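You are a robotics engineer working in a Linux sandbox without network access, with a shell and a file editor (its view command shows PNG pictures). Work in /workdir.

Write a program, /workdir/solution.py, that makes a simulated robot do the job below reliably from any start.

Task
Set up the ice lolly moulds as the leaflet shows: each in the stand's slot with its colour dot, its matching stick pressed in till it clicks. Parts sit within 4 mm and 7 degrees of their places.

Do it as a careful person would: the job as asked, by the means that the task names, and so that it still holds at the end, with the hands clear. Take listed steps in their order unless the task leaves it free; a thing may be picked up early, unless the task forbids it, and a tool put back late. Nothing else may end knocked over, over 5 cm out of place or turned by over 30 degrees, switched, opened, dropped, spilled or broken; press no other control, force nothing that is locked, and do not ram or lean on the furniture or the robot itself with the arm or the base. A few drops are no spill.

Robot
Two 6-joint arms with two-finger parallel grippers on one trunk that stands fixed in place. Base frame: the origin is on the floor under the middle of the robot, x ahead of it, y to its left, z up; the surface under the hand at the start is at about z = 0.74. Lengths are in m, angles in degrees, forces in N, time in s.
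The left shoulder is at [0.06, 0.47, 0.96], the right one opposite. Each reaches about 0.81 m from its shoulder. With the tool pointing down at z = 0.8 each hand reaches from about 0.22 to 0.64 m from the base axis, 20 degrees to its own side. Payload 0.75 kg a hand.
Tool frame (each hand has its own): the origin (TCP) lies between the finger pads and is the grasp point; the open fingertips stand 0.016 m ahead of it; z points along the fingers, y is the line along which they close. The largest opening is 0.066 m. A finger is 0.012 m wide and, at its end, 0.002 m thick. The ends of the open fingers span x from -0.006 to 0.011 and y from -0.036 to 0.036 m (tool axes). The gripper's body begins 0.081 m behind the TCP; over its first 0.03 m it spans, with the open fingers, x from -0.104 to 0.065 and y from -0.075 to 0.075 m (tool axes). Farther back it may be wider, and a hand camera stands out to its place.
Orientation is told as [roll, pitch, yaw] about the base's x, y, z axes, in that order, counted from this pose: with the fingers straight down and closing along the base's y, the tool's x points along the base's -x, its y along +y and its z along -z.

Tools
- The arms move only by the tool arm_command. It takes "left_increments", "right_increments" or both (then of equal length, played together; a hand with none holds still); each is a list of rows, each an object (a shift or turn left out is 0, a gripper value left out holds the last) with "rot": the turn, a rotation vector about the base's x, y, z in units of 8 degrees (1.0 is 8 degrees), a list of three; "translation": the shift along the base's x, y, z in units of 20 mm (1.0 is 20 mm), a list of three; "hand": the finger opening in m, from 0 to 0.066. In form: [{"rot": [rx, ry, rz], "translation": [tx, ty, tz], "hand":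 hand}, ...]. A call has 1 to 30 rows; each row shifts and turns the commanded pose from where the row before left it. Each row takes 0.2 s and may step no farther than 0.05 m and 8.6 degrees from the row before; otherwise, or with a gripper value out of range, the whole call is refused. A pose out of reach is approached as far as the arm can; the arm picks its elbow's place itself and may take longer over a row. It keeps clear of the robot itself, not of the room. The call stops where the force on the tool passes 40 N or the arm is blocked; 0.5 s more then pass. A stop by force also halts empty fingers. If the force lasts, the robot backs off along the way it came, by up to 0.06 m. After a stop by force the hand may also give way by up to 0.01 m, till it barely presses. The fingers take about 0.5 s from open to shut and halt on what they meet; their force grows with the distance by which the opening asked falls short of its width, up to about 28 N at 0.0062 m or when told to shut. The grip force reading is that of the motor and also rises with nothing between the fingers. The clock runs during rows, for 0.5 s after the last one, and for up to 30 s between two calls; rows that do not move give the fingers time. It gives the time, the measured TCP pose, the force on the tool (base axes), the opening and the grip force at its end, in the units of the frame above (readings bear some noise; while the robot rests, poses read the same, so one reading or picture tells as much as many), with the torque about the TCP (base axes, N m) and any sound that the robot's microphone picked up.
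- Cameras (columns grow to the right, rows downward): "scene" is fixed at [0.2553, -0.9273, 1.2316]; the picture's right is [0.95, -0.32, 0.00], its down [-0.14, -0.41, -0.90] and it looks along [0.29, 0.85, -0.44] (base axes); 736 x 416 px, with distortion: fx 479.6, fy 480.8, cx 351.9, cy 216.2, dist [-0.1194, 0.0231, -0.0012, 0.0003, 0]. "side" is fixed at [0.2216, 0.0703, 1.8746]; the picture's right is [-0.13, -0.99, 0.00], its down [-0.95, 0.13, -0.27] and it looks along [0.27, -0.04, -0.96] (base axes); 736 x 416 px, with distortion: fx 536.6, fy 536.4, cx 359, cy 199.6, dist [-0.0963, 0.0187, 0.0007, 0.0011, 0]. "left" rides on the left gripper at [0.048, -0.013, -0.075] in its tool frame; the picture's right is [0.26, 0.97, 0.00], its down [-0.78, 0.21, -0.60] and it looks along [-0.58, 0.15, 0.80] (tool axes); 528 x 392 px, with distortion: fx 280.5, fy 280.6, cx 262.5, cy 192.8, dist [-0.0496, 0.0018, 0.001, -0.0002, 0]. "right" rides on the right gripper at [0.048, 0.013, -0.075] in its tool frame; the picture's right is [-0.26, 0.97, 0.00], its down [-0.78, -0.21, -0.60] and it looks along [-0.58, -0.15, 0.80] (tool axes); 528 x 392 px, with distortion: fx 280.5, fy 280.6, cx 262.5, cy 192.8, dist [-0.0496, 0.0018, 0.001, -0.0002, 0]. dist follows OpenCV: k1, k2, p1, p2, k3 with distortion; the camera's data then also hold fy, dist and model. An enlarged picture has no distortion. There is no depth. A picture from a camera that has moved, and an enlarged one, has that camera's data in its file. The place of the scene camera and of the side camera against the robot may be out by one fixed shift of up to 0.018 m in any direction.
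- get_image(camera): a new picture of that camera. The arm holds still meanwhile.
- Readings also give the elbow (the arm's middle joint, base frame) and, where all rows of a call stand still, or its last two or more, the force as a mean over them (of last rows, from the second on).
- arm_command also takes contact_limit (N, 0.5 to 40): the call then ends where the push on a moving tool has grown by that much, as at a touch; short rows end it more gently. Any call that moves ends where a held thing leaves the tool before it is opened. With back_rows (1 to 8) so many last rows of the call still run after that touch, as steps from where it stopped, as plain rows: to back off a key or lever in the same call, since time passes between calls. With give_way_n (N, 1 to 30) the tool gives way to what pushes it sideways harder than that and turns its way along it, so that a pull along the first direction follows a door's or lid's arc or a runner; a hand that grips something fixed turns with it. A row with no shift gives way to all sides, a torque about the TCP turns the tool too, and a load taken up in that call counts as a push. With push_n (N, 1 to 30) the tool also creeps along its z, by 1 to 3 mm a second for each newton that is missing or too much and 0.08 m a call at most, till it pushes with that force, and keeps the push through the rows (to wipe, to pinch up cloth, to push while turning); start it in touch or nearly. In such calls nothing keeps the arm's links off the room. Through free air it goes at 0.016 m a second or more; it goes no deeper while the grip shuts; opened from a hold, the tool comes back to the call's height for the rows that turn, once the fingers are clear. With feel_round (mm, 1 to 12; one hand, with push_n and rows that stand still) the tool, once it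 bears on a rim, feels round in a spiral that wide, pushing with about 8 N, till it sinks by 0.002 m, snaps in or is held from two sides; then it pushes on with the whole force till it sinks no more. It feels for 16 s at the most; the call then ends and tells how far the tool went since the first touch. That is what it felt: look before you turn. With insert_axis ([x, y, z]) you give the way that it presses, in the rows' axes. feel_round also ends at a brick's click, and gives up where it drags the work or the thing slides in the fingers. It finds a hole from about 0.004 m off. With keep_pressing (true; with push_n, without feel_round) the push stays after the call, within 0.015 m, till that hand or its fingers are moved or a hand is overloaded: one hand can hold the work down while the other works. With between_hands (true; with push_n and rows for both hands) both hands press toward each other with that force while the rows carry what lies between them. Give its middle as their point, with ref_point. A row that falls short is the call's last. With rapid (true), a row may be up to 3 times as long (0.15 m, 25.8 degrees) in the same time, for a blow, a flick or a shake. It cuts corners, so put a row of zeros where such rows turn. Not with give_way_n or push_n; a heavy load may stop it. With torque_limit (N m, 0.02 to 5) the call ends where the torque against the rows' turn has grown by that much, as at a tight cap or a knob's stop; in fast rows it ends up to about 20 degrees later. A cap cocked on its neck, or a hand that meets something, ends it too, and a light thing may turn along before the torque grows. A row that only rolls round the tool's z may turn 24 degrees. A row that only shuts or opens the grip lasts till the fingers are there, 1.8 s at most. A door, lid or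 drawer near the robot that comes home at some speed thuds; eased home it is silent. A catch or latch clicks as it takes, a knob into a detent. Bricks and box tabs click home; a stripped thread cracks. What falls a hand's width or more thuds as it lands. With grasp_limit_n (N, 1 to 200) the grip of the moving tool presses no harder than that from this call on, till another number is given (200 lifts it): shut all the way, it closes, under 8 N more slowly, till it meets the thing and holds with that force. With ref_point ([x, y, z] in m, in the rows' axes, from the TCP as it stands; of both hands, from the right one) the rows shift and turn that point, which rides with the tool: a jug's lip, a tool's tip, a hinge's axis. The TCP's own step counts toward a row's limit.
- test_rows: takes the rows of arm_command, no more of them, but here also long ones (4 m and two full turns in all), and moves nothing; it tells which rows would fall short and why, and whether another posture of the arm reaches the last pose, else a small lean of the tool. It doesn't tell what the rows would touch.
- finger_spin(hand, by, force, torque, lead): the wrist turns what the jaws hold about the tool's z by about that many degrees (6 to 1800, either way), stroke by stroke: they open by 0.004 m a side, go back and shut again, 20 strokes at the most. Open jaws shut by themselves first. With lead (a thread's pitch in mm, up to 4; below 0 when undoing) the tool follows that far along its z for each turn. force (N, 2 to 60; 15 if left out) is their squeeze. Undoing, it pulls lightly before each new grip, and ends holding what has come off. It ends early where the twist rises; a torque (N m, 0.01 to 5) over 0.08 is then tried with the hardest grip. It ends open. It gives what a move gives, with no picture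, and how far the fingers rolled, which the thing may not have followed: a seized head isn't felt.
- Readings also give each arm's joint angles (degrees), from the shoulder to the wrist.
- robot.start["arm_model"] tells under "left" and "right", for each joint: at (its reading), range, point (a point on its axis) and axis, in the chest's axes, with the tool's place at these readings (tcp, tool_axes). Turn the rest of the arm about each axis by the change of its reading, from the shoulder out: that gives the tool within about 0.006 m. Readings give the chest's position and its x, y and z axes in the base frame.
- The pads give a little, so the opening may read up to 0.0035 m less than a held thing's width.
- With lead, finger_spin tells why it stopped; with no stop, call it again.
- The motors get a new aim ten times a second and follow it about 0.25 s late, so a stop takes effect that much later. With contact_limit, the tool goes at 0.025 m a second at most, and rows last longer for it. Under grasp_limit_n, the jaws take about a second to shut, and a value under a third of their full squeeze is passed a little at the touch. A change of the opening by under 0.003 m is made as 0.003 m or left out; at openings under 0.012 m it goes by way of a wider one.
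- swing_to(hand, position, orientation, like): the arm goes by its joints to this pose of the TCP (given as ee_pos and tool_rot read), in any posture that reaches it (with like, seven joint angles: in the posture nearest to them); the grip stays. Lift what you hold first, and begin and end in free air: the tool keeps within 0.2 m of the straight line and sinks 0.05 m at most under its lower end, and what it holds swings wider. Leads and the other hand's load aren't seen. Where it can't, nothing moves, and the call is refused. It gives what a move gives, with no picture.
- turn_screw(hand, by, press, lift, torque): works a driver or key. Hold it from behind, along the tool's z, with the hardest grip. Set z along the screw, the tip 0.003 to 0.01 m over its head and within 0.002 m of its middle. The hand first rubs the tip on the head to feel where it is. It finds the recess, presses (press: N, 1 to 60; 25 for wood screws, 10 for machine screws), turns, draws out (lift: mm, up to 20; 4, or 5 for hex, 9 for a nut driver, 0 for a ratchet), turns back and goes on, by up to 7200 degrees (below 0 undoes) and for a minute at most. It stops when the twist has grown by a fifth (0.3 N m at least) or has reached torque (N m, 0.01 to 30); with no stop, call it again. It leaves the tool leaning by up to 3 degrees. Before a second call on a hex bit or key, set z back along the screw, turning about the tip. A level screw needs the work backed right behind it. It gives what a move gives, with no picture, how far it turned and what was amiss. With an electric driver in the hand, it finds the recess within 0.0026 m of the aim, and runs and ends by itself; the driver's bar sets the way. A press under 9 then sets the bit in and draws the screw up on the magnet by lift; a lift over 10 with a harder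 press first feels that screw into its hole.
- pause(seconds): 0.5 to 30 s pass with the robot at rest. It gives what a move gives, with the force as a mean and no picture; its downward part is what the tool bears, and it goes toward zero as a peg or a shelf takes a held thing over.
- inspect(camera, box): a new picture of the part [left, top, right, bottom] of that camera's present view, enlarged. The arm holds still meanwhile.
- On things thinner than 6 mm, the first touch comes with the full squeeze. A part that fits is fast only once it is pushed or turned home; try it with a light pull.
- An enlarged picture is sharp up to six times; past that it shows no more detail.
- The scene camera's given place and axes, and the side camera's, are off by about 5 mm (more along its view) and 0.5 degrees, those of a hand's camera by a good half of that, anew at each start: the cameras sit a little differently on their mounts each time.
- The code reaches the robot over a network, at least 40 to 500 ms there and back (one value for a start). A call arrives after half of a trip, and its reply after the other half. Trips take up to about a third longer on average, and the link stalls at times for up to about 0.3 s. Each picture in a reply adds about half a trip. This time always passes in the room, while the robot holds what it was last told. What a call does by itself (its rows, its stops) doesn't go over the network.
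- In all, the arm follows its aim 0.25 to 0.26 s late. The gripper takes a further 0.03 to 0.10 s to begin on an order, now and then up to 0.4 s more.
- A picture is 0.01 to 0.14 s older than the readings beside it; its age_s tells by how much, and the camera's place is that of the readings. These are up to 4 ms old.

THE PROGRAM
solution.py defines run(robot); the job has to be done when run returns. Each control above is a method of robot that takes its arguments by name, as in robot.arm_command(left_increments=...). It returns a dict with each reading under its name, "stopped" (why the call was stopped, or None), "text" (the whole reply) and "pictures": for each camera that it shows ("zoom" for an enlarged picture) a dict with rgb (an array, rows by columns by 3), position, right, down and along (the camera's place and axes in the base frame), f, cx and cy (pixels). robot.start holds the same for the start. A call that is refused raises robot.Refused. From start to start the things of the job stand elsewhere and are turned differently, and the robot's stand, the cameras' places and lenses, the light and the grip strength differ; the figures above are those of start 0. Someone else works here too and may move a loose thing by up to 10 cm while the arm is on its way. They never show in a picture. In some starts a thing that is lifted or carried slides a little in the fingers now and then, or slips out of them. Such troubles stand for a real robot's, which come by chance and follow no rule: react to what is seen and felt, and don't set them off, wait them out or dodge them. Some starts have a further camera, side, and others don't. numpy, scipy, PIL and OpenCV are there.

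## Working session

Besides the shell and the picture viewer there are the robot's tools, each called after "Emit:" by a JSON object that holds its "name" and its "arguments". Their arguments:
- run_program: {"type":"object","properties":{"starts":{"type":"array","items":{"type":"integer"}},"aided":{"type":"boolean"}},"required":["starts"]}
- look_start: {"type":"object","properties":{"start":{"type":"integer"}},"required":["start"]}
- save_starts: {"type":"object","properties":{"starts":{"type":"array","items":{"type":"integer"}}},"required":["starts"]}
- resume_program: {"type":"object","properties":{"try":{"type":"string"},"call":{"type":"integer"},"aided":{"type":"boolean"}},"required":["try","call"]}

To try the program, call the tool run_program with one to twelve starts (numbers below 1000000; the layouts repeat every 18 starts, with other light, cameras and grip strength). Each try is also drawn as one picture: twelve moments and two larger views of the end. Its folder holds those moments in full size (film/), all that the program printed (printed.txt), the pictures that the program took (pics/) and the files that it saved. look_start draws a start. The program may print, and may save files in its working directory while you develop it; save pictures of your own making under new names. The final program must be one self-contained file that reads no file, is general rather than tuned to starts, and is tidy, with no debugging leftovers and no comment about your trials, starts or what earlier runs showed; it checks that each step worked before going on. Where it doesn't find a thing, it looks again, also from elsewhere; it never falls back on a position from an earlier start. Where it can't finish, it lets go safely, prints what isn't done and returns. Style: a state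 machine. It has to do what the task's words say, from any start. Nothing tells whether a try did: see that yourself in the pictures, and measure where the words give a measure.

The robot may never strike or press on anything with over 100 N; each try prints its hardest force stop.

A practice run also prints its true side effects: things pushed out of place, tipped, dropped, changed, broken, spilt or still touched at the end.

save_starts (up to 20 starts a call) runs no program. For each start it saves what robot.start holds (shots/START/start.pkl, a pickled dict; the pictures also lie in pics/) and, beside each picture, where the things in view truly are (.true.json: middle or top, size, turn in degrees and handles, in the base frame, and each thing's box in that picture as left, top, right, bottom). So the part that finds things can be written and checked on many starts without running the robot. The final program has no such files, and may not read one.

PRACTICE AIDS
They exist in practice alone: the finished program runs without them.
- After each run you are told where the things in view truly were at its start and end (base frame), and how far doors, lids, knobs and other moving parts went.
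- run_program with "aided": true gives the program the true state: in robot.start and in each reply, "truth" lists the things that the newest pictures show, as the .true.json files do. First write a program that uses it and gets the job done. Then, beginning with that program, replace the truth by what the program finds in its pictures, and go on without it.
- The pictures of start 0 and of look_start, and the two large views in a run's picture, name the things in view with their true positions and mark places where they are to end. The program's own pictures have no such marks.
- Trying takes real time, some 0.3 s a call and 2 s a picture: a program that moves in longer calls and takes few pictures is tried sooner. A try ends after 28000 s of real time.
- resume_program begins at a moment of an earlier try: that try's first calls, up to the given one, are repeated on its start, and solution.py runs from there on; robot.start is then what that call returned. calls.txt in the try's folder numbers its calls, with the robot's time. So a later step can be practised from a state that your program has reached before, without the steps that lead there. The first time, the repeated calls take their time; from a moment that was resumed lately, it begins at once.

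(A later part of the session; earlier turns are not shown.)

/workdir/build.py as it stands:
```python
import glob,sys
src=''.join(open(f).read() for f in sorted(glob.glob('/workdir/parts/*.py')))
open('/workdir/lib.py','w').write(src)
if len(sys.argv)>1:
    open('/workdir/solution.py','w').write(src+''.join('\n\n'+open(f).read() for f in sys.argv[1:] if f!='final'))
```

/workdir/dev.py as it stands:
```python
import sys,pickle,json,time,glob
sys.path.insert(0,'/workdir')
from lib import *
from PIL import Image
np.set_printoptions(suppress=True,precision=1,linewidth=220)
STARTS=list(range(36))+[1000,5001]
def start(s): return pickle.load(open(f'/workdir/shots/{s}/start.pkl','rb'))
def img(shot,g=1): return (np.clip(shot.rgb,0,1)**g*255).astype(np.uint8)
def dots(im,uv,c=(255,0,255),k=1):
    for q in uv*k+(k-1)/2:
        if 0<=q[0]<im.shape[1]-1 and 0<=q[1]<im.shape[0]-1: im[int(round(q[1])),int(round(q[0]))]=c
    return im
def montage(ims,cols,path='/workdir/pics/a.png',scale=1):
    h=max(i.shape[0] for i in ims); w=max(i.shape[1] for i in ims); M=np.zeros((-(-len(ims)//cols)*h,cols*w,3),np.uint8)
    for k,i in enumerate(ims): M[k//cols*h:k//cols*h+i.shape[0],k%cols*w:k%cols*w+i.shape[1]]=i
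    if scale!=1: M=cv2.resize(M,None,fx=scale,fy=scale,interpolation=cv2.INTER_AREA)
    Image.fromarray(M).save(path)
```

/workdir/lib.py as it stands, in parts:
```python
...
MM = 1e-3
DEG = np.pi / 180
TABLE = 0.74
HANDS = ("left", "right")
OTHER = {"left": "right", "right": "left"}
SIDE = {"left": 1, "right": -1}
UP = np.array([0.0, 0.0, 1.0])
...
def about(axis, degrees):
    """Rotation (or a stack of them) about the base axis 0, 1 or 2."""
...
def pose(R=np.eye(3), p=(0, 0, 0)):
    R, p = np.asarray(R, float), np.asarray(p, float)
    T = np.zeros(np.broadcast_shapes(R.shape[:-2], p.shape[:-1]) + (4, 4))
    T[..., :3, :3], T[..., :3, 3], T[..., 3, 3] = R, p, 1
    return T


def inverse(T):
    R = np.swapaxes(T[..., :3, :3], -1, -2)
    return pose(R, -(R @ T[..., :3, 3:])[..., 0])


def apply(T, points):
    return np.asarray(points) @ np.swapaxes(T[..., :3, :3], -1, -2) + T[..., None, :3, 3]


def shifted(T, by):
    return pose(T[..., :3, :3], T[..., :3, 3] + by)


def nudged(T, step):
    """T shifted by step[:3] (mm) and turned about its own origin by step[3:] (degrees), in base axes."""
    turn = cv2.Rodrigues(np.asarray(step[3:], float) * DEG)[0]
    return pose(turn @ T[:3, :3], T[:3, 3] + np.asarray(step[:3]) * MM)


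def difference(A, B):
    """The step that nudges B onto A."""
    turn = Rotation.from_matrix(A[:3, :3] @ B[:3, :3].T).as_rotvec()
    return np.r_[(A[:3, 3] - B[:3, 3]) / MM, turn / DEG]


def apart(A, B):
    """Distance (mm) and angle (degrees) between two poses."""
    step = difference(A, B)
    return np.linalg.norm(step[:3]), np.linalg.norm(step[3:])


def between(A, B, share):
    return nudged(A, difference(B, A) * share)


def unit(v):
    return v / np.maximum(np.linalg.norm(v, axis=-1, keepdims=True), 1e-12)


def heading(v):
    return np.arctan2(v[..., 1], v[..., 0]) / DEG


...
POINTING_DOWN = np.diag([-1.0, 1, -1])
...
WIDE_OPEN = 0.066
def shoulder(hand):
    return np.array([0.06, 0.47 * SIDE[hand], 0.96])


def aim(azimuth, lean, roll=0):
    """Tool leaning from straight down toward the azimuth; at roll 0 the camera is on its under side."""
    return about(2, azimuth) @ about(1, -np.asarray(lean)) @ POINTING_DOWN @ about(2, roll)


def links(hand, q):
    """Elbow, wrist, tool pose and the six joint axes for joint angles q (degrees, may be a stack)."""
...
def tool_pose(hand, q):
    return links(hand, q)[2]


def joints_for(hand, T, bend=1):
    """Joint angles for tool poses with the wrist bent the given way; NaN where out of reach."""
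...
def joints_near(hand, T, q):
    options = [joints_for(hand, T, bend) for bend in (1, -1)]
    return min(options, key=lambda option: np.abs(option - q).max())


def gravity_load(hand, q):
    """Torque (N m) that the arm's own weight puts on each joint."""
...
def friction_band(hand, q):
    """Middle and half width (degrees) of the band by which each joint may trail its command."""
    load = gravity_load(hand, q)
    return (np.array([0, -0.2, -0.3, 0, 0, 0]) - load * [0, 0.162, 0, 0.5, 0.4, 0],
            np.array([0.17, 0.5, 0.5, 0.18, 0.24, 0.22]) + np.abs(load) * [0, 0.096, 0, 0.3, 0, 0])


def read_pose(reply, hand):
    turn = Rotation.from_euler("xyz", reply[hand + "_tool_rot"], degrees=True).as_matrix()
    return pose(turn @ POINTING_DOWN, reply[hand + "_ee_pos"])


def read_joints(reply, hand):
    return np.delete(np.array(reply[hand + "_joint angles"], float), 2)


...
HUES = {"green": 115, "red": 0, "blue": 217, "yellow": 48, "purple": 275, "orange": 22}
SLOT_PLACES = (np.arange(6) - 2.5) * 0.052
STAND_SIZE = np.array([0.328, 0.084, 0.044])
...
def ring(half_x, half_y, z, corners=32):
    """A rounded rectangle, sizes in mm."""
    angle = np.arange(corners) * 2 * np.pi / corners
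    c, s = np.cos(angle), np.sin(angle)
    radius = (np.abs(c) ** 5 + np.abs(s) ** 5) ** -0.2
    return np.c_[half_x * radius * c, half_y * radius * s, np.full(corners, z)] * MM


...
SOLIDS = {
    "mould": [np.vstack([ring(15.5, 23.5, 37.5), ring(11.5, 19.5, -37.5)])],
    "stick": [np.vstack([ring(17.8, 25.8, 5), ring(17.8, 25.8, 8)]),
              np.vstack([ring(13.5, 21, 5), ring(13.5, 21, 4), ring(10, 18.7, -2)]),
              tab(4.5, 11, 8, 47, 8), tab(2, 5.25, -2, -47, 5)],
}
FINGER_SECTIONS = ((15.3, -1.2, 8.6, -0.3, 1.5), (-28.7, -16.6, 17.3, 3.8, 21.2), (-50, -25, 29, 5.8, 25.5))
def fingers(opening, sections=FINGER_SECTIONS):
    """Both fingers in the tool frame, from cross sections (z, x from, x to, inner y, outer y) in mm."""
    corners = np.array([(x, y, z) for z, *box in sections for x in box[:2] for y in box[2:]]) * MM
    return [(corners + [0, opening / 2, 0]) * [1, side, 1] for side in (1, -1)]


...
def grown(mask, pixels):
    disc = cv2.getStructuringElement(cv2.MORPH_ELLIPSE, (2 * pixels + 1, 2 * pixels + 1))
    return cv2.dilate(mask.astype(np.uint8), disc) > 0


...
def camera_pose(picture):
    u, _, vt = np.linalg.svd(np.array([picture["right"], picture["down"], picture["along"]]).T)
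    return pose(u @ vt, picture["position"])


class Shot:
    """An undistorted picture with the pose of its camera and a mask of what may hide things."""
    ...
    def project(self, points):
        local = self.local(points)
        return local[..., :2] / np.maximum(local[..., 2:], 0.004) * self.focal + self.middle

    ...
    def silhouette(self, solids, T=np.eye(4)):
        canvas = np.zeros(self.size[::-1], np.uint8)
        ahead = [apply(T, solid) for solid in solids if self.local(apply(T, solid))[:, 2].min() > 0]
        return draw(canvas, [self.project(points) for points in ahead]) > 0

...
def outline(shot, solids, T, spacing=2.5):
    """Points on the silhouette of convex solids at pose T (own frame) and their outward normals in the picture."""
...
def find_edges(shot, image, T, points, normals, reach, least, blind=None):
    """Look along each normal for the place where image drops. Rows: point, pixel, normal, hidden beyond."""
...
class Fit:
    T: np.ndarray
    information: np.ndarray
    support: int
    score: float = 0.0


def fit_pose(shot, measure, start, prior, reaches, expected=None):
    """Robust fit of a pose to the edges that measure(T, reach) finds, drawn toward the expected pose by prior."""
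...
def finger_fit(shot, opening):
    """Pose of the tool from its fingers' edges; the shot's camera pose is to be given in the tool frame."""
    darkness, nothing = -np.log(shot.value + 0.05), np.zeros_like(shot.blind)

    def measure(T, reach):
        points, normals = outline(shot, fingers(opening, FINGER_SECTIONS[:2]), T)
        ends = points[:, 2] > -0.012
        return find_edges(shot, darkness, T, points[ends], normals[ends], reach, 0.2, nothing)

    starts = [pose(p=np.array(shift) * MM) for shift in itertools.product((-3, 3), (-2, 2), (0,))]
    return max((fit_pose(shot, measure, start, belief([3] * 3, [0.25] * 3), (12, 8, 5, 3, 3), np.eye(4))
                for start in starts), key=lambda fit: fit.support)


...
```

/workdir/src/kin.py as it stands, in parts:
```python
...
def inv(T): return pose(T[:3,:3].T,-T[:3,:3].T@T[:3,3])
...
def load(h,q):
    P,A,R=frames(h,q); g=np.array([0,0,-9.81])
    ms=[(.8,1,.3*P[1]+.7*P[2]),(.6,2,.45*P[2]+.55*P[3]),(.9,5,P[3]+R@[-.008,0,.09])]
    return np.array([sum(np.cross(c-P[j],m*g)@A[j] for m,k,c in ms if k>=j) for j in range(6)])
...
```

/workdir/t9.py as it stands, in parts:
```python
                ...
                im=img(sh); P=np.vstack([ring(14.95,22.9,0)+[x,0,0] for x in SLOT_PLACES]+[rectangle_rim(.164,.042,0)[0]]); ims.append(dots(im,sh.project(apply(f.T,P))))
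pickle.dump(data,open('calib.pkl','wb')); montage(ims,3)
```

```bash
cd /workdir && cat > t10.py <<'E'
from dev import *
np.set_printoptions(precision=2)
data=pickle.load(open('calib.pkl','rb'))
names=dict(off=[1.5,1.5,2,2.5,2.5,3],load=[1e-3,.2,.3,.6,.6,1e-3],mount=[1.5,1.5,2,.3,.3,.3],base=[4,4,4],tip=[.7,.7],link=[4,4])
def fit(D,terms,ssig,slack=(.4,.12)):
    sig=np.concatenate([np.array(v)*(k in terms)+1e-6 for k,v in names.items()]); n=len(sig)
    for d in D:
        d['G']=gravity_load(d['h'],d['q']); d['Q']=d['H']@np.linalg.inv(np.eye(6)+np.diag([slack[0]**2]*3+[slack[1]**2]*3)@d['H']); w,V=np.linalg.eigh((d['Q']+d['Q'].T)/2); d['W']=(V*np.sqrt(np.maximum(w,0))).T
        e,w,_,_=links(d['h'],d['q']); d['L']=np.array([unit(e-shoulder(d['h'])),unit(w-e)])
    def err(x):
        S=nudged(D[0]['Ts'],[x[0],x[1],0,0,0,x[2]]); out=[]
        for d in D:
            p=x[3+n*HANDS.index(d['h']):][:n]; B=pose(p=shoulder(d['h']))
            T=nudged(B,np.r_[p[18:21]+p[23:25]@d['L'],p[21:23],0])@inverse(B)@tool_pose(d['h'],d['q']+p[:6]+p[6:12]*d['G'])@nudged(np.eye(4),p[12:18])
            out.append(difference(T@d['Z'],S))
        return np.array(out)
    sg=np.r_[ssig,sig,sig]
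    o=least_squares(lambda x:np.r_[np.concatenate([d['W']@e for d,e in zip(D,err(x))]),x/sg],np.zeros(3+2*n),loss='soft_l1',x_scale=sg)
    return o,n
for S,D in data.items():
    for terms in (('off','mount'),('off','mount','load'),('off','mount','base'),('off','mount','link'),('off','mount','tip'),('off','mount','base','link','tip')):
        o,n=fit(D,terms,[.3,.3,.3]); f,_=fit(D,terms,[50,50,5]); print(S,terms[2:],'cost',round(o.cost,1),'free',round(f.cost,1),f.x[:3])
        if len(terms)==5 or 'base' in terms:
            for k in (0,1): p=o.x[3+n*k:][:n]; print('    ',p[:6],p[12:15],p[18:])
E
python t10.py
```

```text
0 () cost 36.2 free 33.8 [1.14 1.2  0.58]
0 ('load',) cost 32.9 free 31.0 [1.29 0.91 0.58]
0 ('base',) cost 33.6 free 33.1 [0.87 0.6  0.48]
     [-1.63 -0.09  0.16  3.51  1.3   1.98] [ 0.74 -0.32 -1.48] [ 1.81  1.37 -1.98  0.   -0.    0.    0.  ]
     [ 0.47  0.07  0.19 -1.24 -1.36  3.29] [-0.59  0.05 -0.2 ] [-3.14  0.49  0.1  -0.   -0.   -0.    0.  ]
0 ('link',) cost 35.2 free 33.7 [1.07 0.92 0.56]
0 ('tip',) cost 18.5 free 14.7 [2.04 1.18 0.59]
0 ('base', 'link', 'tip') cost 10.9 free 10.1 [1.15 1.51 0.58]
     [-1.39  0.43  0.41  3.67  1.11  2.43] [ 0.07 -0.2  -0.79] [ 2.17  1.74 -3.72 -0.16 -1.19 -0.34 -0.34]
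     [ 0.63  0.17  0.24 -1.18 -1.41  3.45] [-0.57 -0.05  0.26] [-3.93 -0.31 -2.21 -0.13 -0.65  0.07  0.07]
10 () cost 27.7 free 23.6 [-1.19  2.44  0.36]
10 ('load',) cost 21.2 free 19.3 [-1.71  1.92  0.35]
10 ('base',) cost 16.6 free 16.2 [-2.5   1.85  0.33]
     [-0.78 -0.08  0.5   2.38  0.31  1.04] [0.37 0.16 0.07] [ 4.19  1.67  2.04  0.   -0.   -0.   -0.  ]
     [-0.6  -0.6   0.16  1.97  0.34 -2.35] [-0.41  0.53  0.53] [-0.   -2.15 -2.69  0.    0.   -0.   -0.  ]
10 ('link',) cost 24.7 free 19.8 [-3.58  2.72  0.41]
10 ('tip',) cost 16.8 free 15.8 [-0.54  1.14  0.26]
10 ('base', 'link', 'tip') cost 9.4 free 9.2 [-1.73  0.63  0.22]
     [-0.73  0.37  0.46  2.43  0.31  1.09] [ 0.25  0.01 -0.46] [ 2.46  2.15 -1.84 -0.21 -0.9  -0.1   0.45]
     [-0.65 -0.58  0.14  1.95  0.35 -2.39] [-0.26  0.59  0.2 ] [ 0.28 -1.58 -2.52  0.06  0.13 -0.1  -0.38]
12 () cost 57.3 free 16.3 [7.63 8.96 0.42]
12 ('load',) cost 49.8 free 14.7 [7.6  8.52 0.37]
12 ('base',) cost 15.9 free 13.1 [6.54 8.68 0.4 ]
     [-0.16  0.23 -0.32 -0.52  0.72 -0.21] [-0.01  0.07 -0.63] [-1.6  -2.25 -1.13  0.   -0.   -0.    0.  ]
     [-0.78  0.07 -0.71  2.86 -2.35 -4.02] [-0.21  1.21  0.36] [-11.11  -5.47  -1.62  -0.    -0.     0.    -0.  ]
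12 ('link',) cost 35.1 free 15.0 [6.43 9.11 0.42]
12 ('tip',) cost 52.5 free 13.3 [7.61 8.78 0.42]
12 ('base', 'link', 'tip') cost 10.6 free 8.0 [6.31 8.   0.36]
     [-0.07  0.38 -0.22 -0.45  0.68 -0.06] [-0.11  0.01 -0.41] [-2.   -1.82 -3.01  0.02 -0.53  0.12  0.22]
     [-0.71 -0.05 -0.59  2.87 -2.4  -3.95] [-0.17  1.14 -0.09] [-9.74 -4.98 -2.74 -0.07 -0.04  0.17 -1.05]
15 () cost 28.1 free 17.0 [ 4.52 -0.37 -0.18]
15 ('load',) cost 27.1 free 14.9 [ 5.28 -0.71 -0.21]
15 ('base',) cost 14.3 free 13.2 [ 5.02 -1.   -0.22]
     [-0.3  -0.36 -0.32  0.45 -0.2   0.83] [ 1.72 -3.   -7.56] [-5.39 -0.75 -4.68 -0.    0.   -0.    0.  ]
     [ 1.52  0.29 -0.57 -3.85 -0.83 -1.52] [-0.29  1.46  0.43] [-3.46  0.12 -1.39 -0.   -0.   -0.    0.  ]
15 ('link',) cost 26.1 free 14.4 [ 6.23 -1.78 -0.26]
15 ('tip',) cost 26.9 free 15.7 [ 4.52 -0.3  -0.17]
15 ('base', 'link', 'tip') cost 13.2 free 11.8 [ 5.84 -2.1  -0.29]
     [-0.35 -0.28 -0.37  0.44 -0.2   0.8 ] [ 1.66 -3.08 -6.92] [-6.41 -0.27 -3.56 -0.06  0.03  0.13  0.73]
     [ 1.55 -0.11 -0.54 -3.85 -0.8  -1.51] [-0.29  1.45  0.59] [-3.19  0.46 -1.29 -0.35  0.11 -0.39 -0.02]
```

```bash
cd /workdir && cat > t11.py <<'E'
from dev import *
ims=[]
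for S,h in ((15,'left'),(0,'left')):
    log=pickle.load(open(f'runs/010_start{S}/log.pkl','rb'))
    given=inverse(read_pose(log[0][2],h))@camera_pose(log[0][2]['pictures'][h])
    for i,(n,k,r) in enumerate(log):
        if h not in r.get('pictures',{}): continue
        sh=Shot(r['pictures'][h]); sh.T=given; f=finger_fit(sh,.066); print(S,i,difference(f.T,np.eye(4))[:3],f.support,end=' | ')
        if i in (0,9) and S==15:
            im=cv2.resize(img(sh,.6),None,fx=2,fy=2); P,n=outline(sh,fingers(.066,FINGER_SECTIONS[:2]),f.T); ims.append(dots(im,sh.project(apply(f.T,P)),k=2)[160:560,150:900])
montage(ims,2)
E
python t11.py
```

```text
15 0 [-0.4 -1.9 -5.2] 164 | 15 3 [-0.4 -1.8 -5.3] 166 | 15 5 [-2.7  1.1  2. ] 163 | 15 7 [-2.7  1.   2. ] 169 | 15 9 [-2.7  1.1  2. ] 162 | 15 11 [-2.7  1.1  2. ] 162 | 15 13 [-2.7  1.1  2. ] 169 | 15 15 [-2.7  1.1  2. ] 164 | 15 17 [-2.7  1.1  2. ] 151 | 15 19 [-2.7  1.1  2. ] 168 | 15 21 [-2.7  1.   2. ] 169 | 15 23 [-0.4 -1.9 -5.3] 172 | 15 25 [-2.7  1.1  2. ] 166 | 0 0 [-5.9 -0.3  3.2] 156 | 0 3 [-5.9 -0.3  3.1] 161 | 0 5 [-5.9 -0.3  3.2] 161 | 0 7 [-5.9 -0.3  3.3] 164 | 0 9 [-5.9 -0.3  3.2] 163 | 0 11 [-5.9 -0.3  3.2] 164 | 0 13 [-5.9 -0.3  3.3] 154 | 0 15 [-5.9 -0.3  3.2] 164 | 0 17 [-5.9 -0.3  3.2] 164 | 0 19 [-5.9 -0.3  3.2] 151 | 0 21 [-6.  -0.3  3.3] 160 | 0 23 [-5.9 -0.4  3.3] 159 | 0 25 [-5.9 -0.4  3.2] 164 | 
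```

View /workdir/pics/a.png

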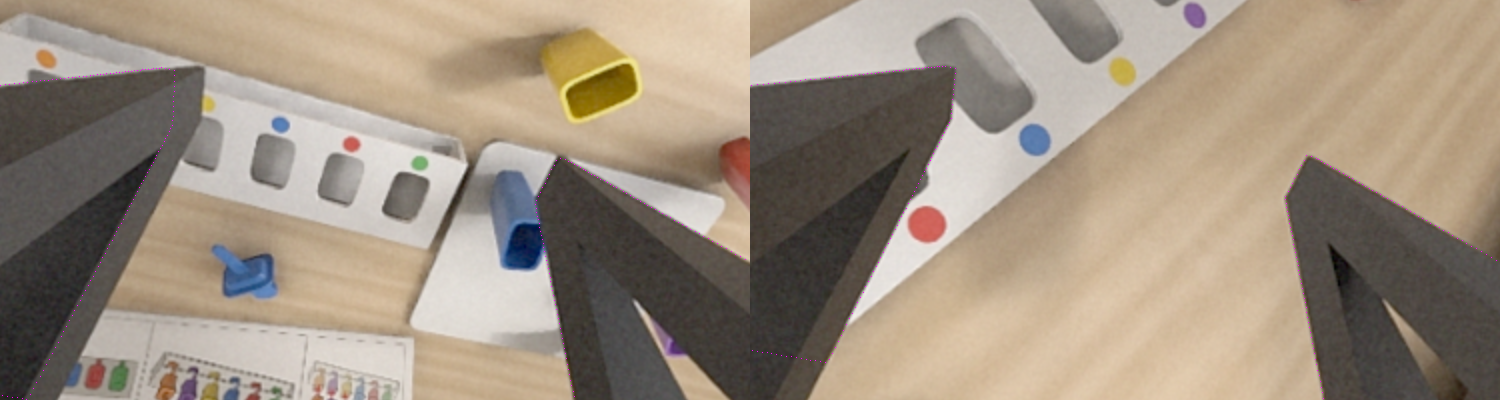

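```bash
cd /workdir
python - <<'E'
p='/workdir/parts/40_vision.py'; s=open(p).read()
s=s.replace("darkness, nothing = -np.log(shot.value + 0.05), np.zeros_like(shot.blind)","darkness, nothing = -np.log(np.maximum(shot.value, 0.25)), np.zeros_like(shot.blind)")
s+='''

def evidence(shot, colour, blind):
    """Per pixel: 1 for the colour, 0 where it may be hidden, -1 where it is plainly absent."""
    tint = shot.tint(colour)
    return tint - (1 - tint) * np.where(blind, 0.05, 1).astype(np.float32)


def hiding(shot, colour):
    """Pixels behind which a part of that colour may go on unseen."""
    others = np.maximum.reduce([shot.tint(name) for name in HUES if name != colour]) > 0.5
    return shot.blind | others


def part_fit(shot, kind, colour, start, prior, reaches=(14, 10, 7, 5, 3, 3), blind=None, expected=None):
    """Fit a part's outline. The score tells how well the colour fills the outline and ends at it (at most 1)."""
    tint = shot.tint(colour)
    blind = hiding(shot, colour) if blind is None else blind
    blind = blind & (tint < 0.5)

    def measure(T, reach):
        return find_edges(shot, tint, T, *outline(shot, SOLIDS[kind], T), reach, 0.35, blind)

    fit = fit_pose(shot, measure, start, prior, reaches, expected)
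    mask = shot.silhouette(SOLIDS[kind], fit.T)
    seen, rim = mask & ~blind, grown(mask, 5) & ~grown(mask, 1)
    fit.area = int(seen.sum())
    fit.score = (tint[seen].sum() - tint[rim].sum()) / max(fit.area, 30)
    return fit
'''
s=s.replace("    score: float = 0.0\n","    score: float = 0.0\n    area: int = 0\n")
open(p,'w').write(s)
E
cat > parts/50_arm.py <<'E'


# ---------------------------------------------------------------- calibrated arms

class Stopped(Exception):
    """A move ended early: on a touch, or because the held part left the fingers."""


class Arm:
    """One arm. Poses given and returned are true ones; joint angles are those that the motors read."""

    ERROR_SPREAD = np.array([1.5, 1, 1, 2.5, 2, 3, 4, 4, 3, 0.4, 0.4, 0.7, 0.7, 0.7, 0.3, 0.3, 0.3])

    def __init__(self, robot, hand):
        self.robot, self.hand = robot, hand
        self.given_mount = inverse(read_pose(robot.start, hand)) @ camera_pose(robot.start["pictures"][hand])
        self.mount, self.mount_shifts = self.given_mount, []
        self.errors = np.zeros(len(self.ERROR_SPREAD))
        self.gains = np.ones(3)
        self.command = self.held = self.in_hand = None
        self.take(robot.start)

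    def take(self, reply):
        self.reply = reply
        self.q = joints_near(self.hand, read_pose(reply, self.hand), read_joints(reply, self.hand))
        if np.isnan(self.q).any():
            self.q = read_joints(reply, self.hand)
        self.opening = reply[self.hand + "_opening"]

    def footing(self, errors):
        base = pose(p=shoulder(self.hand))
        return nudged(base, np.r_[errors[6:11], 0]) @ inverse(base)

    def pose_at(self, q, errors=None):
        errors = self.errors if errors is None else errors
        return self.footing(errors) @ tool_pose(self.hand, q + errors[:6])

    def joints(self, T):
        return joints_for(self.hand, inverse(self.footing(self.errors)) @ T) - self.errors[:6]

    def camera_at(self, q, errors=None):
        errors = self.errors if errors is None else errors
        return self.pose_at(q, errors) @ nudged(np.eye(4), errors[11:]) @ self.mount

    @property
    def T(self):
        return self.pose_at(self.q)

    def look(self, picture=None):
        """A picture from the hand's camera; with empty, wide open fingers it also refines the camera's mount."""
        picture = picture or self.robot.get_image(camera=self.hand)["pictures"][self.hand]
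        shot = Shot(picture, self.gains)
        q = joints_near(self.hand, shot.T @ inverse(self.given_mount), self.q)
        self.q = self.q if np.isnan(q).any() else q
        if len(self.mount_shifts) < 5 and self.opening > WIDE_OPEN - 0.001:
            shot.T = self.given_mount
            fit = finger_fit(shot, WIDE_OPEN)
            if fit.support > 80:
                self.mount_shifts.append(difference(fit.T, np.eye(4)))
                self.mount = inverse(nudged(np.eye(4), np.median(self.mount_shifts, 0))) @ self.given_mount
        shot.T, shot.arm, shot.q = self.camera_at(self.q), self, self.q
        shot.blind |= grown(shot.silhouette(fingers(self.opening, FINGER_SECTIONS[:2]), self.T), 2) & (
            shot.saturation < 0.4) & (shot.value < 0.55)
        return shot

    def fix_command(self):
        """Make the commanded pose a known one, without moving."""
        q = self.q + friction_band(self.hand, self.q)[0]
        T = tool_pose(self.hand, q)
        angles = Rotation.from_matrix(T[:3, :3] @ POINTING_DOWN).as_euler("xyz", degrees=True)
        self.take(self.robot.swing_to(hand=self.hand, position=T[:3, 3].tolist(), orientation=angles.tolist(),
                                      like=np.insert(q, 2, 0).tolist()))
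        self.command = T

    def rows_to(self, q):
        """Rows that take the commanded pose to these commanded joint angles."""
        target = tool_pose(self.hand, q)
        step, self.command = difference(target, self.command), target
        count = int(max(np.linalg.norm(step[:3]) / 48, np.linalg.norm(step[3:]) / 8.4)) + 1
        return [{"translation": (step[:3] / count / 20).tolist(), "rot": (step[3:] / count / 8).tolist()}] * count

    def play(self, rows, **options):
        for first in range(0, len(rows), 30):
            self.take(self.robot.arm_command(**{self.hand + "_increments": rows[first:first + 30]}, **options))
            if self.reply["stopped"]:
                self.command = None
                raise Stopped(self.reply["stopped"])

    def follow(self, legs, opening=None, **options):
        """Go through stacks of joint angles, each joint commanded ahead by what its friction holds it back."""
        if self.command is None:
            self.fix_command()
        rows, last = [], self.q
        for leg in legs:
            way = np.clip(np.diff(np.vstack([last, leg]), axis=0) * len(leg) / 0.12, -1, 1)
            middle, half = friction_band(self.hand, leg)
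            rows += [row for q in leg + middle + half * way for row in self.rows_to(q)] + [{}]
            last = leg[-1]
        if opening is not None:
            rows[0] = dict(rows[0], hand=float(opening))
        self.play(rows + [{}], **options)

    def line(self, A, B, step=10):
        """Joint angles along the straight way between two poses, step mm apart."""
        distance, angle = apart(A, B)
        count = int(max(distance / step, angle / 5)) + 1
        return self.joints(np.array([between(A, B, (k + 1) / count) for k in range(count)]))

    def glide(self, *poses, step=10, **options):
        legs = [self.line(A, B, step) for A, B in zip((self.T,) + poses, poses)]
        if any(np.isnan(leg).any() for leg in legs):
            raise Stopped("out of reach")
        self.follow(legs, **options)

    def settle(self, T, within=1.2):
        for _ in range(2):
            if apart(self.T, T)[0] > within:
                self.glide(T)

    def grip(self, opening, force=200):
        self.play([{"hand": float(opening)}, {}], grasp_limit_n=force)


class Calibration:
    """Finds the arms' errors and the stand's place together, from all the views of the stand."""

    SLACK = np.diag([0.5] * 3 + [0.2] * 3) ** 2

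    def __init__(self, arms, stand):
        self.arms, self.stands, self.views = list(arms), [stand], []

    def add(self, shot, fit):
        information = fit.information @ np.linalg.inv(np.eye(6) + self.SLACK @ fit.information)
        values, vectors = np.linalg.eigh((information + information.T) / 2)
        self.views.append((shot.arm, shot.q, inverse(shot.T) @ fit.T, (vectors * np.sqrt(np.abs(values))).T,
                           len(self.stands) - 1))

    def solve(self):
        size = len(Arm.ERROR_SPREAD)
        groups = [(k, [np.array(column) for column in zip(*[view[1:] for view in self.views if view[0] is arm])])
                  for k, arm in enumerate(self.arms) if any(view[0] is arm for view in self.views)]

        def stands(x):
            places = x[2 * size:].reshape(-1, 3)
            return pose(about(2, places[:, 2]), np.c_[places[:, :2] * MM, np.full(len(places), TABLE + STAND_SIZE[2])])

        def misfit(x):
            terms = [x[:2 * size] / np.tile(Arm.ERROR_SPREAD, 2)]
            for k, (q, seen, weights, which) in groups:
                found, wanted = self.arms[k].camera_at(q, x[k * size:(k + 1) * size]) @ seen, stands(x)[which]
                turn = Rotation.from_matrix(found[:, :3, :3] @ wanted[:, :3, :3].transpose(0, 2, 1)).as_rotvec()
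                error = np.c_[(found[:, :3, 3] - wanted[:, :3, 3]) / MM, turn / DEG]
                error = (weights @ error[..., None])[..., 0]
                terms.append((error / (1 + np.square(error).sum(1, keepdims=True) / 12) ** 0.25).ravel())
            return np.concatenate(terms)

        start = [arm.errors for arm in self.arms] + [np.r_[T[:2, 3] / MM, heading(T[:, 0])] for T in self.stands]
        x = least_squares(misfit, np.concatenate(start), max_nfev=25).x
        for k, arm in enumerate(self.arms):
            arm.errors = x[k * size:(k + 1) * size]
        self.stands = list(stands(x))
E
cat > parts/60_world.py <<'E'


# ---------------------------------------------------------------- what stands where, and what touches what

def hand_balls(hand, opening):
    """The gripper as balls (x, y, z, radius) in the tool frame, padded more the farther they lie from the tips."""
    sections, balls = np.array(FINGER_SECTIONS)[::-1], []
    for z in (14.5, 8, 0, -9, -19, -29, -40, -50, -61):
        x_from, x_to, inner, outer = (np.interp(z, sections[:, 0], column) for column in sections.T[1:])
        radius, y = (outer - inner) / 2, opening / MM / 2 + (inner + outer) / 2
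        balls += [(x, side * y, z, radius) for side in (1, -1)
                  for x in np.linspace(x_from + 0.8 * radius, x_to - 0.8 * radius, 3)]
    balls += [(x, y, -85, 14) for x in (-9, 9) for y in np.linspace(-64, 64, 7)]
    camera = -13 * SIDE[hand]
    balls += [(56, camera, -79, 17), (38, camera, -92, 14), (22, 0, -100, 16), (-5, 0, -110, 32), (-42, 0, -112, 28),
              (-86, -11, -115, 22), (-86, 11, -115, 22), (-72, 0, -125, 26), (0, 0, -150, 34), (0, 0, -200, 36)]
    balls = np.array(balls) * MM
    balls[:, 3] += 0.03 * np.linalg.norm(balls[:, :3] - PINCH, axis=1)
    return balls


def part_balls(kind):
    if kind == "mould":
        balls = [(0, y, z, 13.5 + z / 19) for y in (-8, 8) for z in (-27, -9, 9, 27)]
    else:
        balls = [(0, y, z, 4.5) for y in (-6.5, 6.5) for z in (16, 25, 34, 42)]
        balls += [(0, y, z, 2.5) for y in (-3, 3) for z in (-12, -20, -28, -36, -44)]
        balls += [(*point[:2] / MM, 6, 2.5) for point in ring(15.5, 23.5, 0, 16)] + [(0, y, 2, 5) for y in (-13, 13)]
    return np.array(balls) * MM


def placed(T, balls):
    centres = apply(T, balls[:, :3])
    return np.concatenate([centres, np.broadcast_to(balls[:, 3:], centres.shape[:-1] + (1,))], -1)


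def box(T, centre, half):
    """A box in the frame T, sizes in mm."""
    return T @ pose(p=np.array(centre) * MM), np.array(half) * MM


def part_boxes(kind, T):
    if kind == "mould":
        return [box(T, (0, 0, 18), (15, 23, 19.5)), box(T, (0, 0, -19), (13, 21, 18.5))]
    return [box(T, (0, 0, 27), (4.5, 11, 20)), box(T, (0, 0, 6.5), (17.5, 25.5, 1.5)),
            box(T, (0, 0, 1.5), (12, 20, 3.5)), box(T, (0, 0, -24), (2, 5.3, 23))]


def clearance(balls, boxes, floor=TABLE, enough=0.03):
    """Least gap between each set of balls and the boxes or the floor, looked at up to enough."""
    flat = balls.reshape(-1, 4)
    gaps = np.minimum(flat[:, 2] - flat[:, 3] - floor, enough)
    low, high = (flat[:, :3] - flat[:, 3:] - enough).T.copy(), (flat[:, :3] + flat[:, 3:] + enough).T.copy()
    for T, half in boxes:
        spread = np.abs(T[:3, :3]) @ half
        near = np.flatnonzero(low[2] < T[2, 3] + spread[2])
        for axis in (1, 0):
            near = near[(low[axis, near] < T[axis, 3] + spread[axis]) & (high[axis, near] > T[axis, 3] - spread[axis])]
        out = np.abs((flat[near, :3] - T[:3, 3]) @ T[:3, :3]) - half
        distance = np.linalg.norm(np.maximum(out, 0), axis=1) + np.minimum(out.max(1), 0)
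        gaps[near] = np.minimum(gaps[near], distance - flat[near, 3])
    return gaps.reshape(balls.shape[:-1]).min(-1)


def gap_between(A, B):
    """Least gap between two sets of balls (or stacks of them)."""
    distance = np.linalg.norm(A[..., :, None, :3] - B[..., None, :, :3], axis=-1)
    return (distance - A[..., :, None, 3] - B[..., None, :, 3]).min((-1, -2))


def link_balls(arm, q):
    elbow, wrist = links(arm.hand, q + arm.errors[:6])[:2]
    share = np.linspace(0.1, 1, 6)[:, None]
    centres = wrist[..., None, :] * (1 - share) + elbow[..., None, :] * share
    return np.concatenate([centres, np.full(centres.shape[:-1] + (1,), 0.04)], -1)


def arm_balls(arm, q, opening=None):
    """Gripper, forearm and whatever the gripper holds, at joint angles q."""
    balls = hand_balls(arm.hand, arm.opening if opening is None else opening)
    if arm.held:
        balls = np.vstack([balls, placed(arm.in_hand, part_balls(arm.held.kind))])
    return np.concatenate([placed(arm.pose_at(q), balls), link_balls(arm, q)], -2)


def lowest(kind, T):
    return apply(T, np.vstack(SOLIDS[kind]))[..., 2].min(-1)


def resting(kind, R, place, floor=TABLE):
    """The pose of a part that is turned by R and rests on the floor."""
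    T = pose(R, np.asarray(place) * [1, 1, 0])
    return shifted(T, (floor - lowest(kind, T))[..., None] * UP)


@dataclass(eq=False)
class Part:
    kind: str
    colour: str
    T: np.ndarray = None
    seated: bool = False
    setbacks: int = 0

    def __str__(self):
        return f"{self.colour} {self.kind}"


@dataclass
class World:
    parts: dict = field(default_factory=lambda: {(kind, colour): Part(kind, colour) for kind in SOLIDS for colour in HUES})
    order: list = field(default_factory=list)
    stand: np.ndarray = None
    drainer: np.ndarray = None
    leaflet: np.ndarray = None
    heaps: list = field(default_factory=list)

    def goal(self, part):
        height = {"mould": -0.0025, "stick": 0.030}[part.kind]
        return self.stand @ pose(p=(SLOT_PLACES[self.order.index(part.colour)], 0, height))

    def drainer_boxes(self):
        if self.drainer is None:
            return []
        return [box(self.drainer, (0, 0, -2), (80, 100, 2)), box(self.drainer, (0, 98, -31), (80, 2, 31)),
                box(self.drainer, (0, -98, -31), (80, 2, 31)), box(self.drainer, (0, 0, -62), (108, 108, 4))]

    def fixtures(self):
        boxes = [box(self.stand, (0, 0, -22), STAND_SIZE / 2 / MM)] + self.drainer_boxes() + self.heaps
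        boxes += [box(pose(p=shoulder(hand)), (0, 0, -100), (90, 90, 160)) for hand in HANDS]
        if self.leaflet is not None:
            boxes.append(box(self.leaflet @ pose(about(1, 27)), (40, 0, 150), (44, 215, 155)))
        return boxes

    def boxes(self, *without):
        return self.fixtures() + [piece for part in self.parts.values() if part.T is not None and part not in without
                                  for piece in part_boxes(part.kind, part.T)]
E
cat >> parts/30_shapes.py <<'E'


PINCH = np.array([3.7, 0, 9]) * MM
HALF_TURN = pose(about(2, [0, 180]))
RESTS = {"mould": {"upright": np.eye(3), "flat": about(1, 87), "edgewise": about(1, 87) @ about(2, 90)},
         "stick": {"flat": about(1, 109), "propped": about(1, 97), "edgewise": about(1, 114) @ about(2, 90),
                   "blade down": about(1, 72), "upright": np.eye(3)}}
E
cat > parts/70_planner.py <<'E'


# ---------------------------------------------------------------- grasps and plans

STANDOFF = 0.05
MOVE_COST = 8.0


@dataclass(eq=False)
class Grasp:
    """Where the tool is in the part's frame, and what it pinches."""
    T: np.ndarray
    feature: str
    width: float
    cost: float

    @property
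    def opening(self):
        return min(self.width + 0.015, WIDE_OPEN)


def grasps_of(kind):
    """All the pinches that keep the gripper clear of the part, but for a half turn about the part's axis."""
    features = {"mould": (("top", 23, 46, 30.5, 0), ("middle", 0, 44, 28, 0.5)),
                "stick": (("handle", 27, 22, 9, 0), ("blade", -28, 10.5, 4, 0), ("flange", 6.5, 51.6, 35.6, 2))}[kind]
    grasps = []
    for feature, height, long, short, cost in features:
        for (azimuth, width), lean, roll in itertools.product(((0, long), (90, short)), range(0, 171, 10), (0, 180)):
            R = aim(azimuth, lean, roll)
            grasp = Grasp(pose(R, height * MM * UP - R @ PINCH), feature, width * MM, cost)
            balls = placed(grasp.T, hand_balls("left", grasp.width + 0.008))
            if clearance(balls, part_boxes(kind, np.eye(4)), -1) > 0.0025 and (lean, roll) != (0, 180):
                grasps.append(grasp)
    return grasps


def backed(T, distance=STANDOFF):
    return shifted(T, -distance * T[..., :3, 2])


def lean_of(T):
    return np.arccos(np.clip(-T[..., 2, 2], -1, 1)) / DEG


def strain(q):
    """Cost of a posture: it grows near the ends of the joints' travel and is infinite beyond them."""
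    low, high = np.array([-100, -60, 20, -155, 10, -171]), np.array([130, 66, 150, 155, 121, 171])
    room = np.minimum(q - low, high - q) / [20, 8, 18, 40, 16, 18]
    cost = 3 * np.square(np.maximum(1 - room, 0)).sum(-1) + 0.4 * np.square(q[..., 5] / 180)
    return np.where((room > 0).all(-1), cost, np.inf)


def crowding(gap):
    return np.where(gap > 0.001, 6 * np.square(np.maximum(1 - gap / 0.010, 0)), np.inf)


def hold_costs(arm, tools, openings, boxes, floor):
    """Cost of having the open fingers at each tool pose and of coming and going there."""
    shape, tools = tools.shape[:-2], tools.reshape(-1, 4, 4)
    openings = np.broadcast_to(openings, shape).ravel()
    costs = np.where(lean_of(tools) < 76, np.square(lean_of(tools) / 60), np.inf)
    for way in (tools, backed(tools), shifted(tools, 0.04 * UP)):
        able = np.isfinite(costs)
        costs[able] += strain(arm.joints(way[able])) / 2
    for opening in np.unique(openings):
        balls, gaps = hand_balls(arm.hand, opening), np.full(len(costs), np.inf)
        for distance in (0, 0.02, STANDOFF):
            able = np.isfinite(costs) & (openings == opening) & (gaps > 0.001)
            there = placed(backed(tools[able], distance), balls)
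            gaps[able] = np.minimum(gaps[able], clearance(there, boxes, floor - 0.004, 0.01))
        costs[openings == opening] += crowding(gaps[openings == opening])
    return costs.reshape(shape)


class Planner:
    """Chooses grasps, and the stops on the table or in the air that lead from them to a part's place."""

    def __init__(self, world, arms):
        self.world, self.arms = world, arms
        self.grasps = {kind: grasps_of(kind) for kind in SOLIDS}
        turns = about(2, np.arange(0, 360, 30))[:, None, None] @ about(1, np.arange(15, 180, 25))[:, None] @ about(
            2, np.arange(0, 180, 30))
        places = np.array(list(itertools.product((0.31, 0.37), (-0.08, 0, 0.08), (0.86, 0.92))))
        self.meetings = pose(turns.reshape(-1, 1, 3, 3), places).reshape(-1, 4, 4)
        self.passes = {}

    def costs_at(self, arm, poses, grasps, boxes, floor=TABLE, play=0.015):
        """Costs [pose, half turn, grasp] of holding a part at these poses."""
        tools = poses[:, None, None] @ HALF_TURN[:, None] @ np.array([grasp.T for grasp in grasps])
        openings = [min(grasp.width + play, WIDE_OPEN) for grasp in grasps]
        return hold_costs(arm, tools, openings, boxes, floor) + [grasp.cost / 2 for grasp in grasps]

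    def seat_costs(self, arm, part, grasps):
        """Costs [half turn, grasp] of putting the part in its place."""
        costs = self.costs_at(arm, self.world.goal(part)[None], grasps, self.world.boxes(part), play=0.006)[0]
        if part.kind == "stick":
            leans = np.array([lean_of(grasp.T) for grasp in grasps])
            fit = np.array([grasp.feature == "handle" for grasp in grasps]) & (leans < 56)
            costs += np.where(fit, np.square(leans / 25), np.inf)
        return costs

    def air_costs(self, arm, grasps, taking):
        """Costs [meeting, half turn, grasp] of holding a stick at the meeting poses."""
        tools = self.meetings[:, None, None] @ HALF_TURN[:, None] @ np.array([grasp.T for grasp in grasps])
        costs = np.where(lean_of(tools) < 100, 10 * (tools[..., 2, 3] - 0.83), np.inf)
        for way in (tools, backed(tools)):
            able = np.isfinite(costs)
            costs[able] += strain(arm.joints(way[able])) / 2
        able = np.isfinite(costs)
        body = placed(tools[able], hand_balls(arm.hand, WIDE_OPEN)[54::2])
        costs[able] += np.where(clearance(body, []) > 0.025, 0, np.inf)
        return costs

    def hand_gaps(self, giver, grasp, takes):
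        """Costs [half turn, take] of how near the two grippers come when a stick changes hands."""
        giving = placed(grasp.T, hand_balls(giver.hand, grasp.opening))
        taking = np.array([placed(take.T, hand_balls(OTHER[giver.hand], take.opening)) for take in takes])
        return np.array([crowding(gap_between(placed(turn, giving), taking) / 2.5) for turn in HALF_TURN])

    @property
    def takes(self):
        return [grasp for grasp in self.grasps["stick"] if grasp.feature == "handle" and lean_of(grasp.T) < 56]

    def pass_costs(self, giver, grasp):
        """Costs [meeting, giver's half turn, taker's half turn, take] of handing a stick to the other arm."""
        if giver.hand not in self.passes:
            self.passes[giver.hand] = self.air_costs(self.arms[OTHER[giver.hand]], self.takes, True), {}
        giving = self.air_costs(giver, [grasp], False)[:, :, None]
        near = self.hand_gaps(giver, grasp, self.takes)[[[0, 1], [1, 0]]]
        return giving + self.passes[giver.hand][0][:, None] + near

    def finish_costs(self, arm, part):
        """For each grasp, the cost of finishing the part without setting it down."""
        grasps = self.grasps[part.kind]
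        costs = self.seat_costs(arm, part, grasps).min(0)
        onward = self.seat_costs(self.arms[OTHER[arm.hand]], part, self.takes).min(0) if part.kind == "stick" else []
        if np.isfinite(onward).any():
            for k, grasp in enumerate(grasps):
                if grasp.feature == "blade":
                    if grasp not in self.passes.get(arm.hand, (0, {}))[1]:
                        best = self.pass_costs(arm, grasp).min((0, 1, 2))
                        self.passes[arm.hand][1][grasp] = best
                    costs[k] = (self.passes[arm.hand][1][grasp] + onward).min()
        return costs

    def stops(self, part, sideways):
        """Poses at which the part could be set down on the free table in front."""
        places = np.array([(x, y, 0) for x in (0.28, 0.325, 0.37) for y in sideways])
        turns = [about(2, np.arange(0, 360, 30)) @ RESTS[part.kind]["flat"]]
        if part.kind == "mould":
            turns.append(about(2, np.arange(0, 180, 15)))
        poses = resting(part.kind, np.vstack(turns)[:, None], places).reshape(-1, 4, 4)
        gaps = clearance(placed(poses, part_balls(part.kind)), self.world.boxes(part), 0)
        return poses[gaps > 0.015]

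    def outlook(self, part):
        """Costs still to come: per hand and grasp while the part is held, and per stop on the table."""
        stops, grasps = self.stops(part, np.linspace(-0.14, 0.14, 5)), self.grasps[part.kind]
        finish = {hand: self.finish_costs(arm, part) for hand, arm in self.arms.items()}
        there = {hand: self.costs_at(arm, stops, grasps, self.world.boxes(part)).min(1)
                 for hand, arm in self.arms.items()}
        holding = finish
        for _ in range(3):
            lying = MOVE_COST + np.minimum(*[(there[hand] + holding[hand]).min(1) for hand in HANDS])
            holding = {hand: np.minimum(finish[hand], (there[hand] + lying[:, None]).min(0, initial=np.inf))
                       for hand in HANDS}
        return holding, stops, lying

    def picks(self, part, holding, boxes):
        """The ways to pick the part up, best first: (cost, arm, grasp, half turn)."""
        floor = max(lowest(part.kind, part.T), TABLE + 0.008 * (part.kind == "mould"))
        grasps, found = self.grasps[part.kind], []
        for hand, arm in self.arms.items():
            costs = self.costs_at(arm, part.T[None], grasps, boxes, floor)[0] + holding[hand]
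            found += [(costs[turn, k], arm, grasps[k], turn) for turn, k in np.argwhere(np.isfinite(costs))]
        return sorted(found, key=lambda pick: pick[0])
E
python build.py; python - <<'E'
import sys; sys.path.insert(0,'/workdir')
from dev import *
r=json.load(open('/workdir/shots/3/pics/000_side.true.json'))
for t in (r if isinstance(r,list) else r.get('things',r)): print(t)
print(start(3).keys())
E
```

```text
{'name': 'lolly stand', 'centre': [0.495, 0.05, 0.762], 'size': [0.328, 0.084, 0.044], 'yaw': -90.0, 'tilt': 0, 'foot_top_z': [0.74, 0.784], 'box': [282, 184, 444, 262]}
{'name': 'red lolly mould', 'centre': [0.439, 0.535, 0.777], 'size': [0.031, 0.047, 0.075], 'yaw': 100.0, 'tilt': 0, 'foot_top_z': [0.74, 0.815], 'box': [126, 176, 153, 206]}
{'name': 'orange lolly mould', 'centre': [0.371, 0.342, 0.754], 'size': [0.031, 0.047, 0.075], 'yaw': -162.0, 'tilt': 87, 'foot_top_z': [0.737, 0.771], 'box': [204, 244, 228, 265]}
{'name': 'yellow lolly mould', 'centre': [0.623, 0.359, 0.785], 'size': [0.031, 0.047, 0.075], 'yaw': 107.0, 'tilt': 0, 'foot_top_z': [0.748, 0.823], 'box': [231, 115, 251, 147]}
{'name': 'green lolly mould', 'centre': [0.576, 0.211, 0.777], 'size': [0.031, 0.047, 0.075], 'yaw': 105.0, 'tilt': 0, 'foot_top_z': [0.74, 0.815], 'box': [291, 152, 307, 183]}
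{'name': 'blue lolly mould', 'centre': [0.689, 0.5, 0.777], 'size': [0.031, 0.047, 0.075], 'yaw': -170.0, 'tilt': 0, 'foot_top_z': [0.74, 0.815], 'box': [179, 80, 207, 107]}
{'name': 'purple lolly mould', 'centre': [0.382, 0.259, 0.754], 'size': [0.031, 0.047, 0.075], 'yaw': 172.0, 'tilt': 87, 'foot_top_z': [0.737, 0.771], 'box': [236, 233, 261, 272]}
{'name': 'red lolly stick', 'centre': [0.439, -0.188, 0.768], 'size': [0.036, 0.052, 0.094], 'yaw': -110.0, 'tilt': 110, 'foot_top_z': [0.735, 0.801], 'box': [462, 267, 486, 292]}
{'name': 'orange lolly stick', 'centre': [0.438, -0.39, 0.758], 'size': [0.036, 0.052, 0.094], 'yaw': 91.0, 'tilt': 80, 'foot_top_z': [0.732, 0.784], 'box': [537, 288, 584, 315]}
{'name': 'yellow lolly stick', 'centre': [0.578, -0.048, 0.767], 'size': [0.036, 0.052, 0.094], 'yaw': -3.0, 'tilt': 116, 'foot_top_z': [0.724, 0.811], 'box': [396, 187, 437, 209]}
{'name': 'green lolly stick', 'centre': [0.652, -0.276, 0.768], 'size': [0.036, 0.052, 0.094], 'yaw': -149.0, 'tilt': 109, 'foot_top_z': [0.736, 0.8], 'box': [517, 171, 540, 201]}
{'name': 'blue lolly stick', 'centre': [0.459, -0.258, 0.768], 'size': [0.036, 0.052, 0.094], 'yaw': 31.0, 'tilt': 109, 'foot_top_z': [0.736, 0.8], 'box': [489, 267, 513, 296]}
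{'name': 'purple lolly stick', 'centre': [0.521, -0.359, 0.803], 'size': [0.036, 0.052, 0.094], 'yaw': -29.0, 'tilt': 4, 'foot_top_z': [0.754, 0.852], 'box': [548, 242, 575, 268]}
{'name': 'square white board', 'centre': [0.545, 0.35, 0.744], 'size': [0.22, 0.22, 0.008], 'yaw': -90.0, 'tilt': 0, 'foot_top_z': [0.74, 0.748], 'box': [181, 118, 298, 226]}
dict_keys(['stopped', 'text', 't', 'left_ee_pos', 'left_tool_rot', 'left_contact_force', 'left_moment', 'left_opening', 'left_finger_force', 'left_joint angles', 'left_elbow', 'right_ee_pos', 'right_tool_rot', 'right_contact_force', 'right_moment', 'right_opening', 'right_finger_force', 'right_joint angles', 'right_elbow', 'chest position', 'chest axes', 'pictures', 'arm_model'])
```

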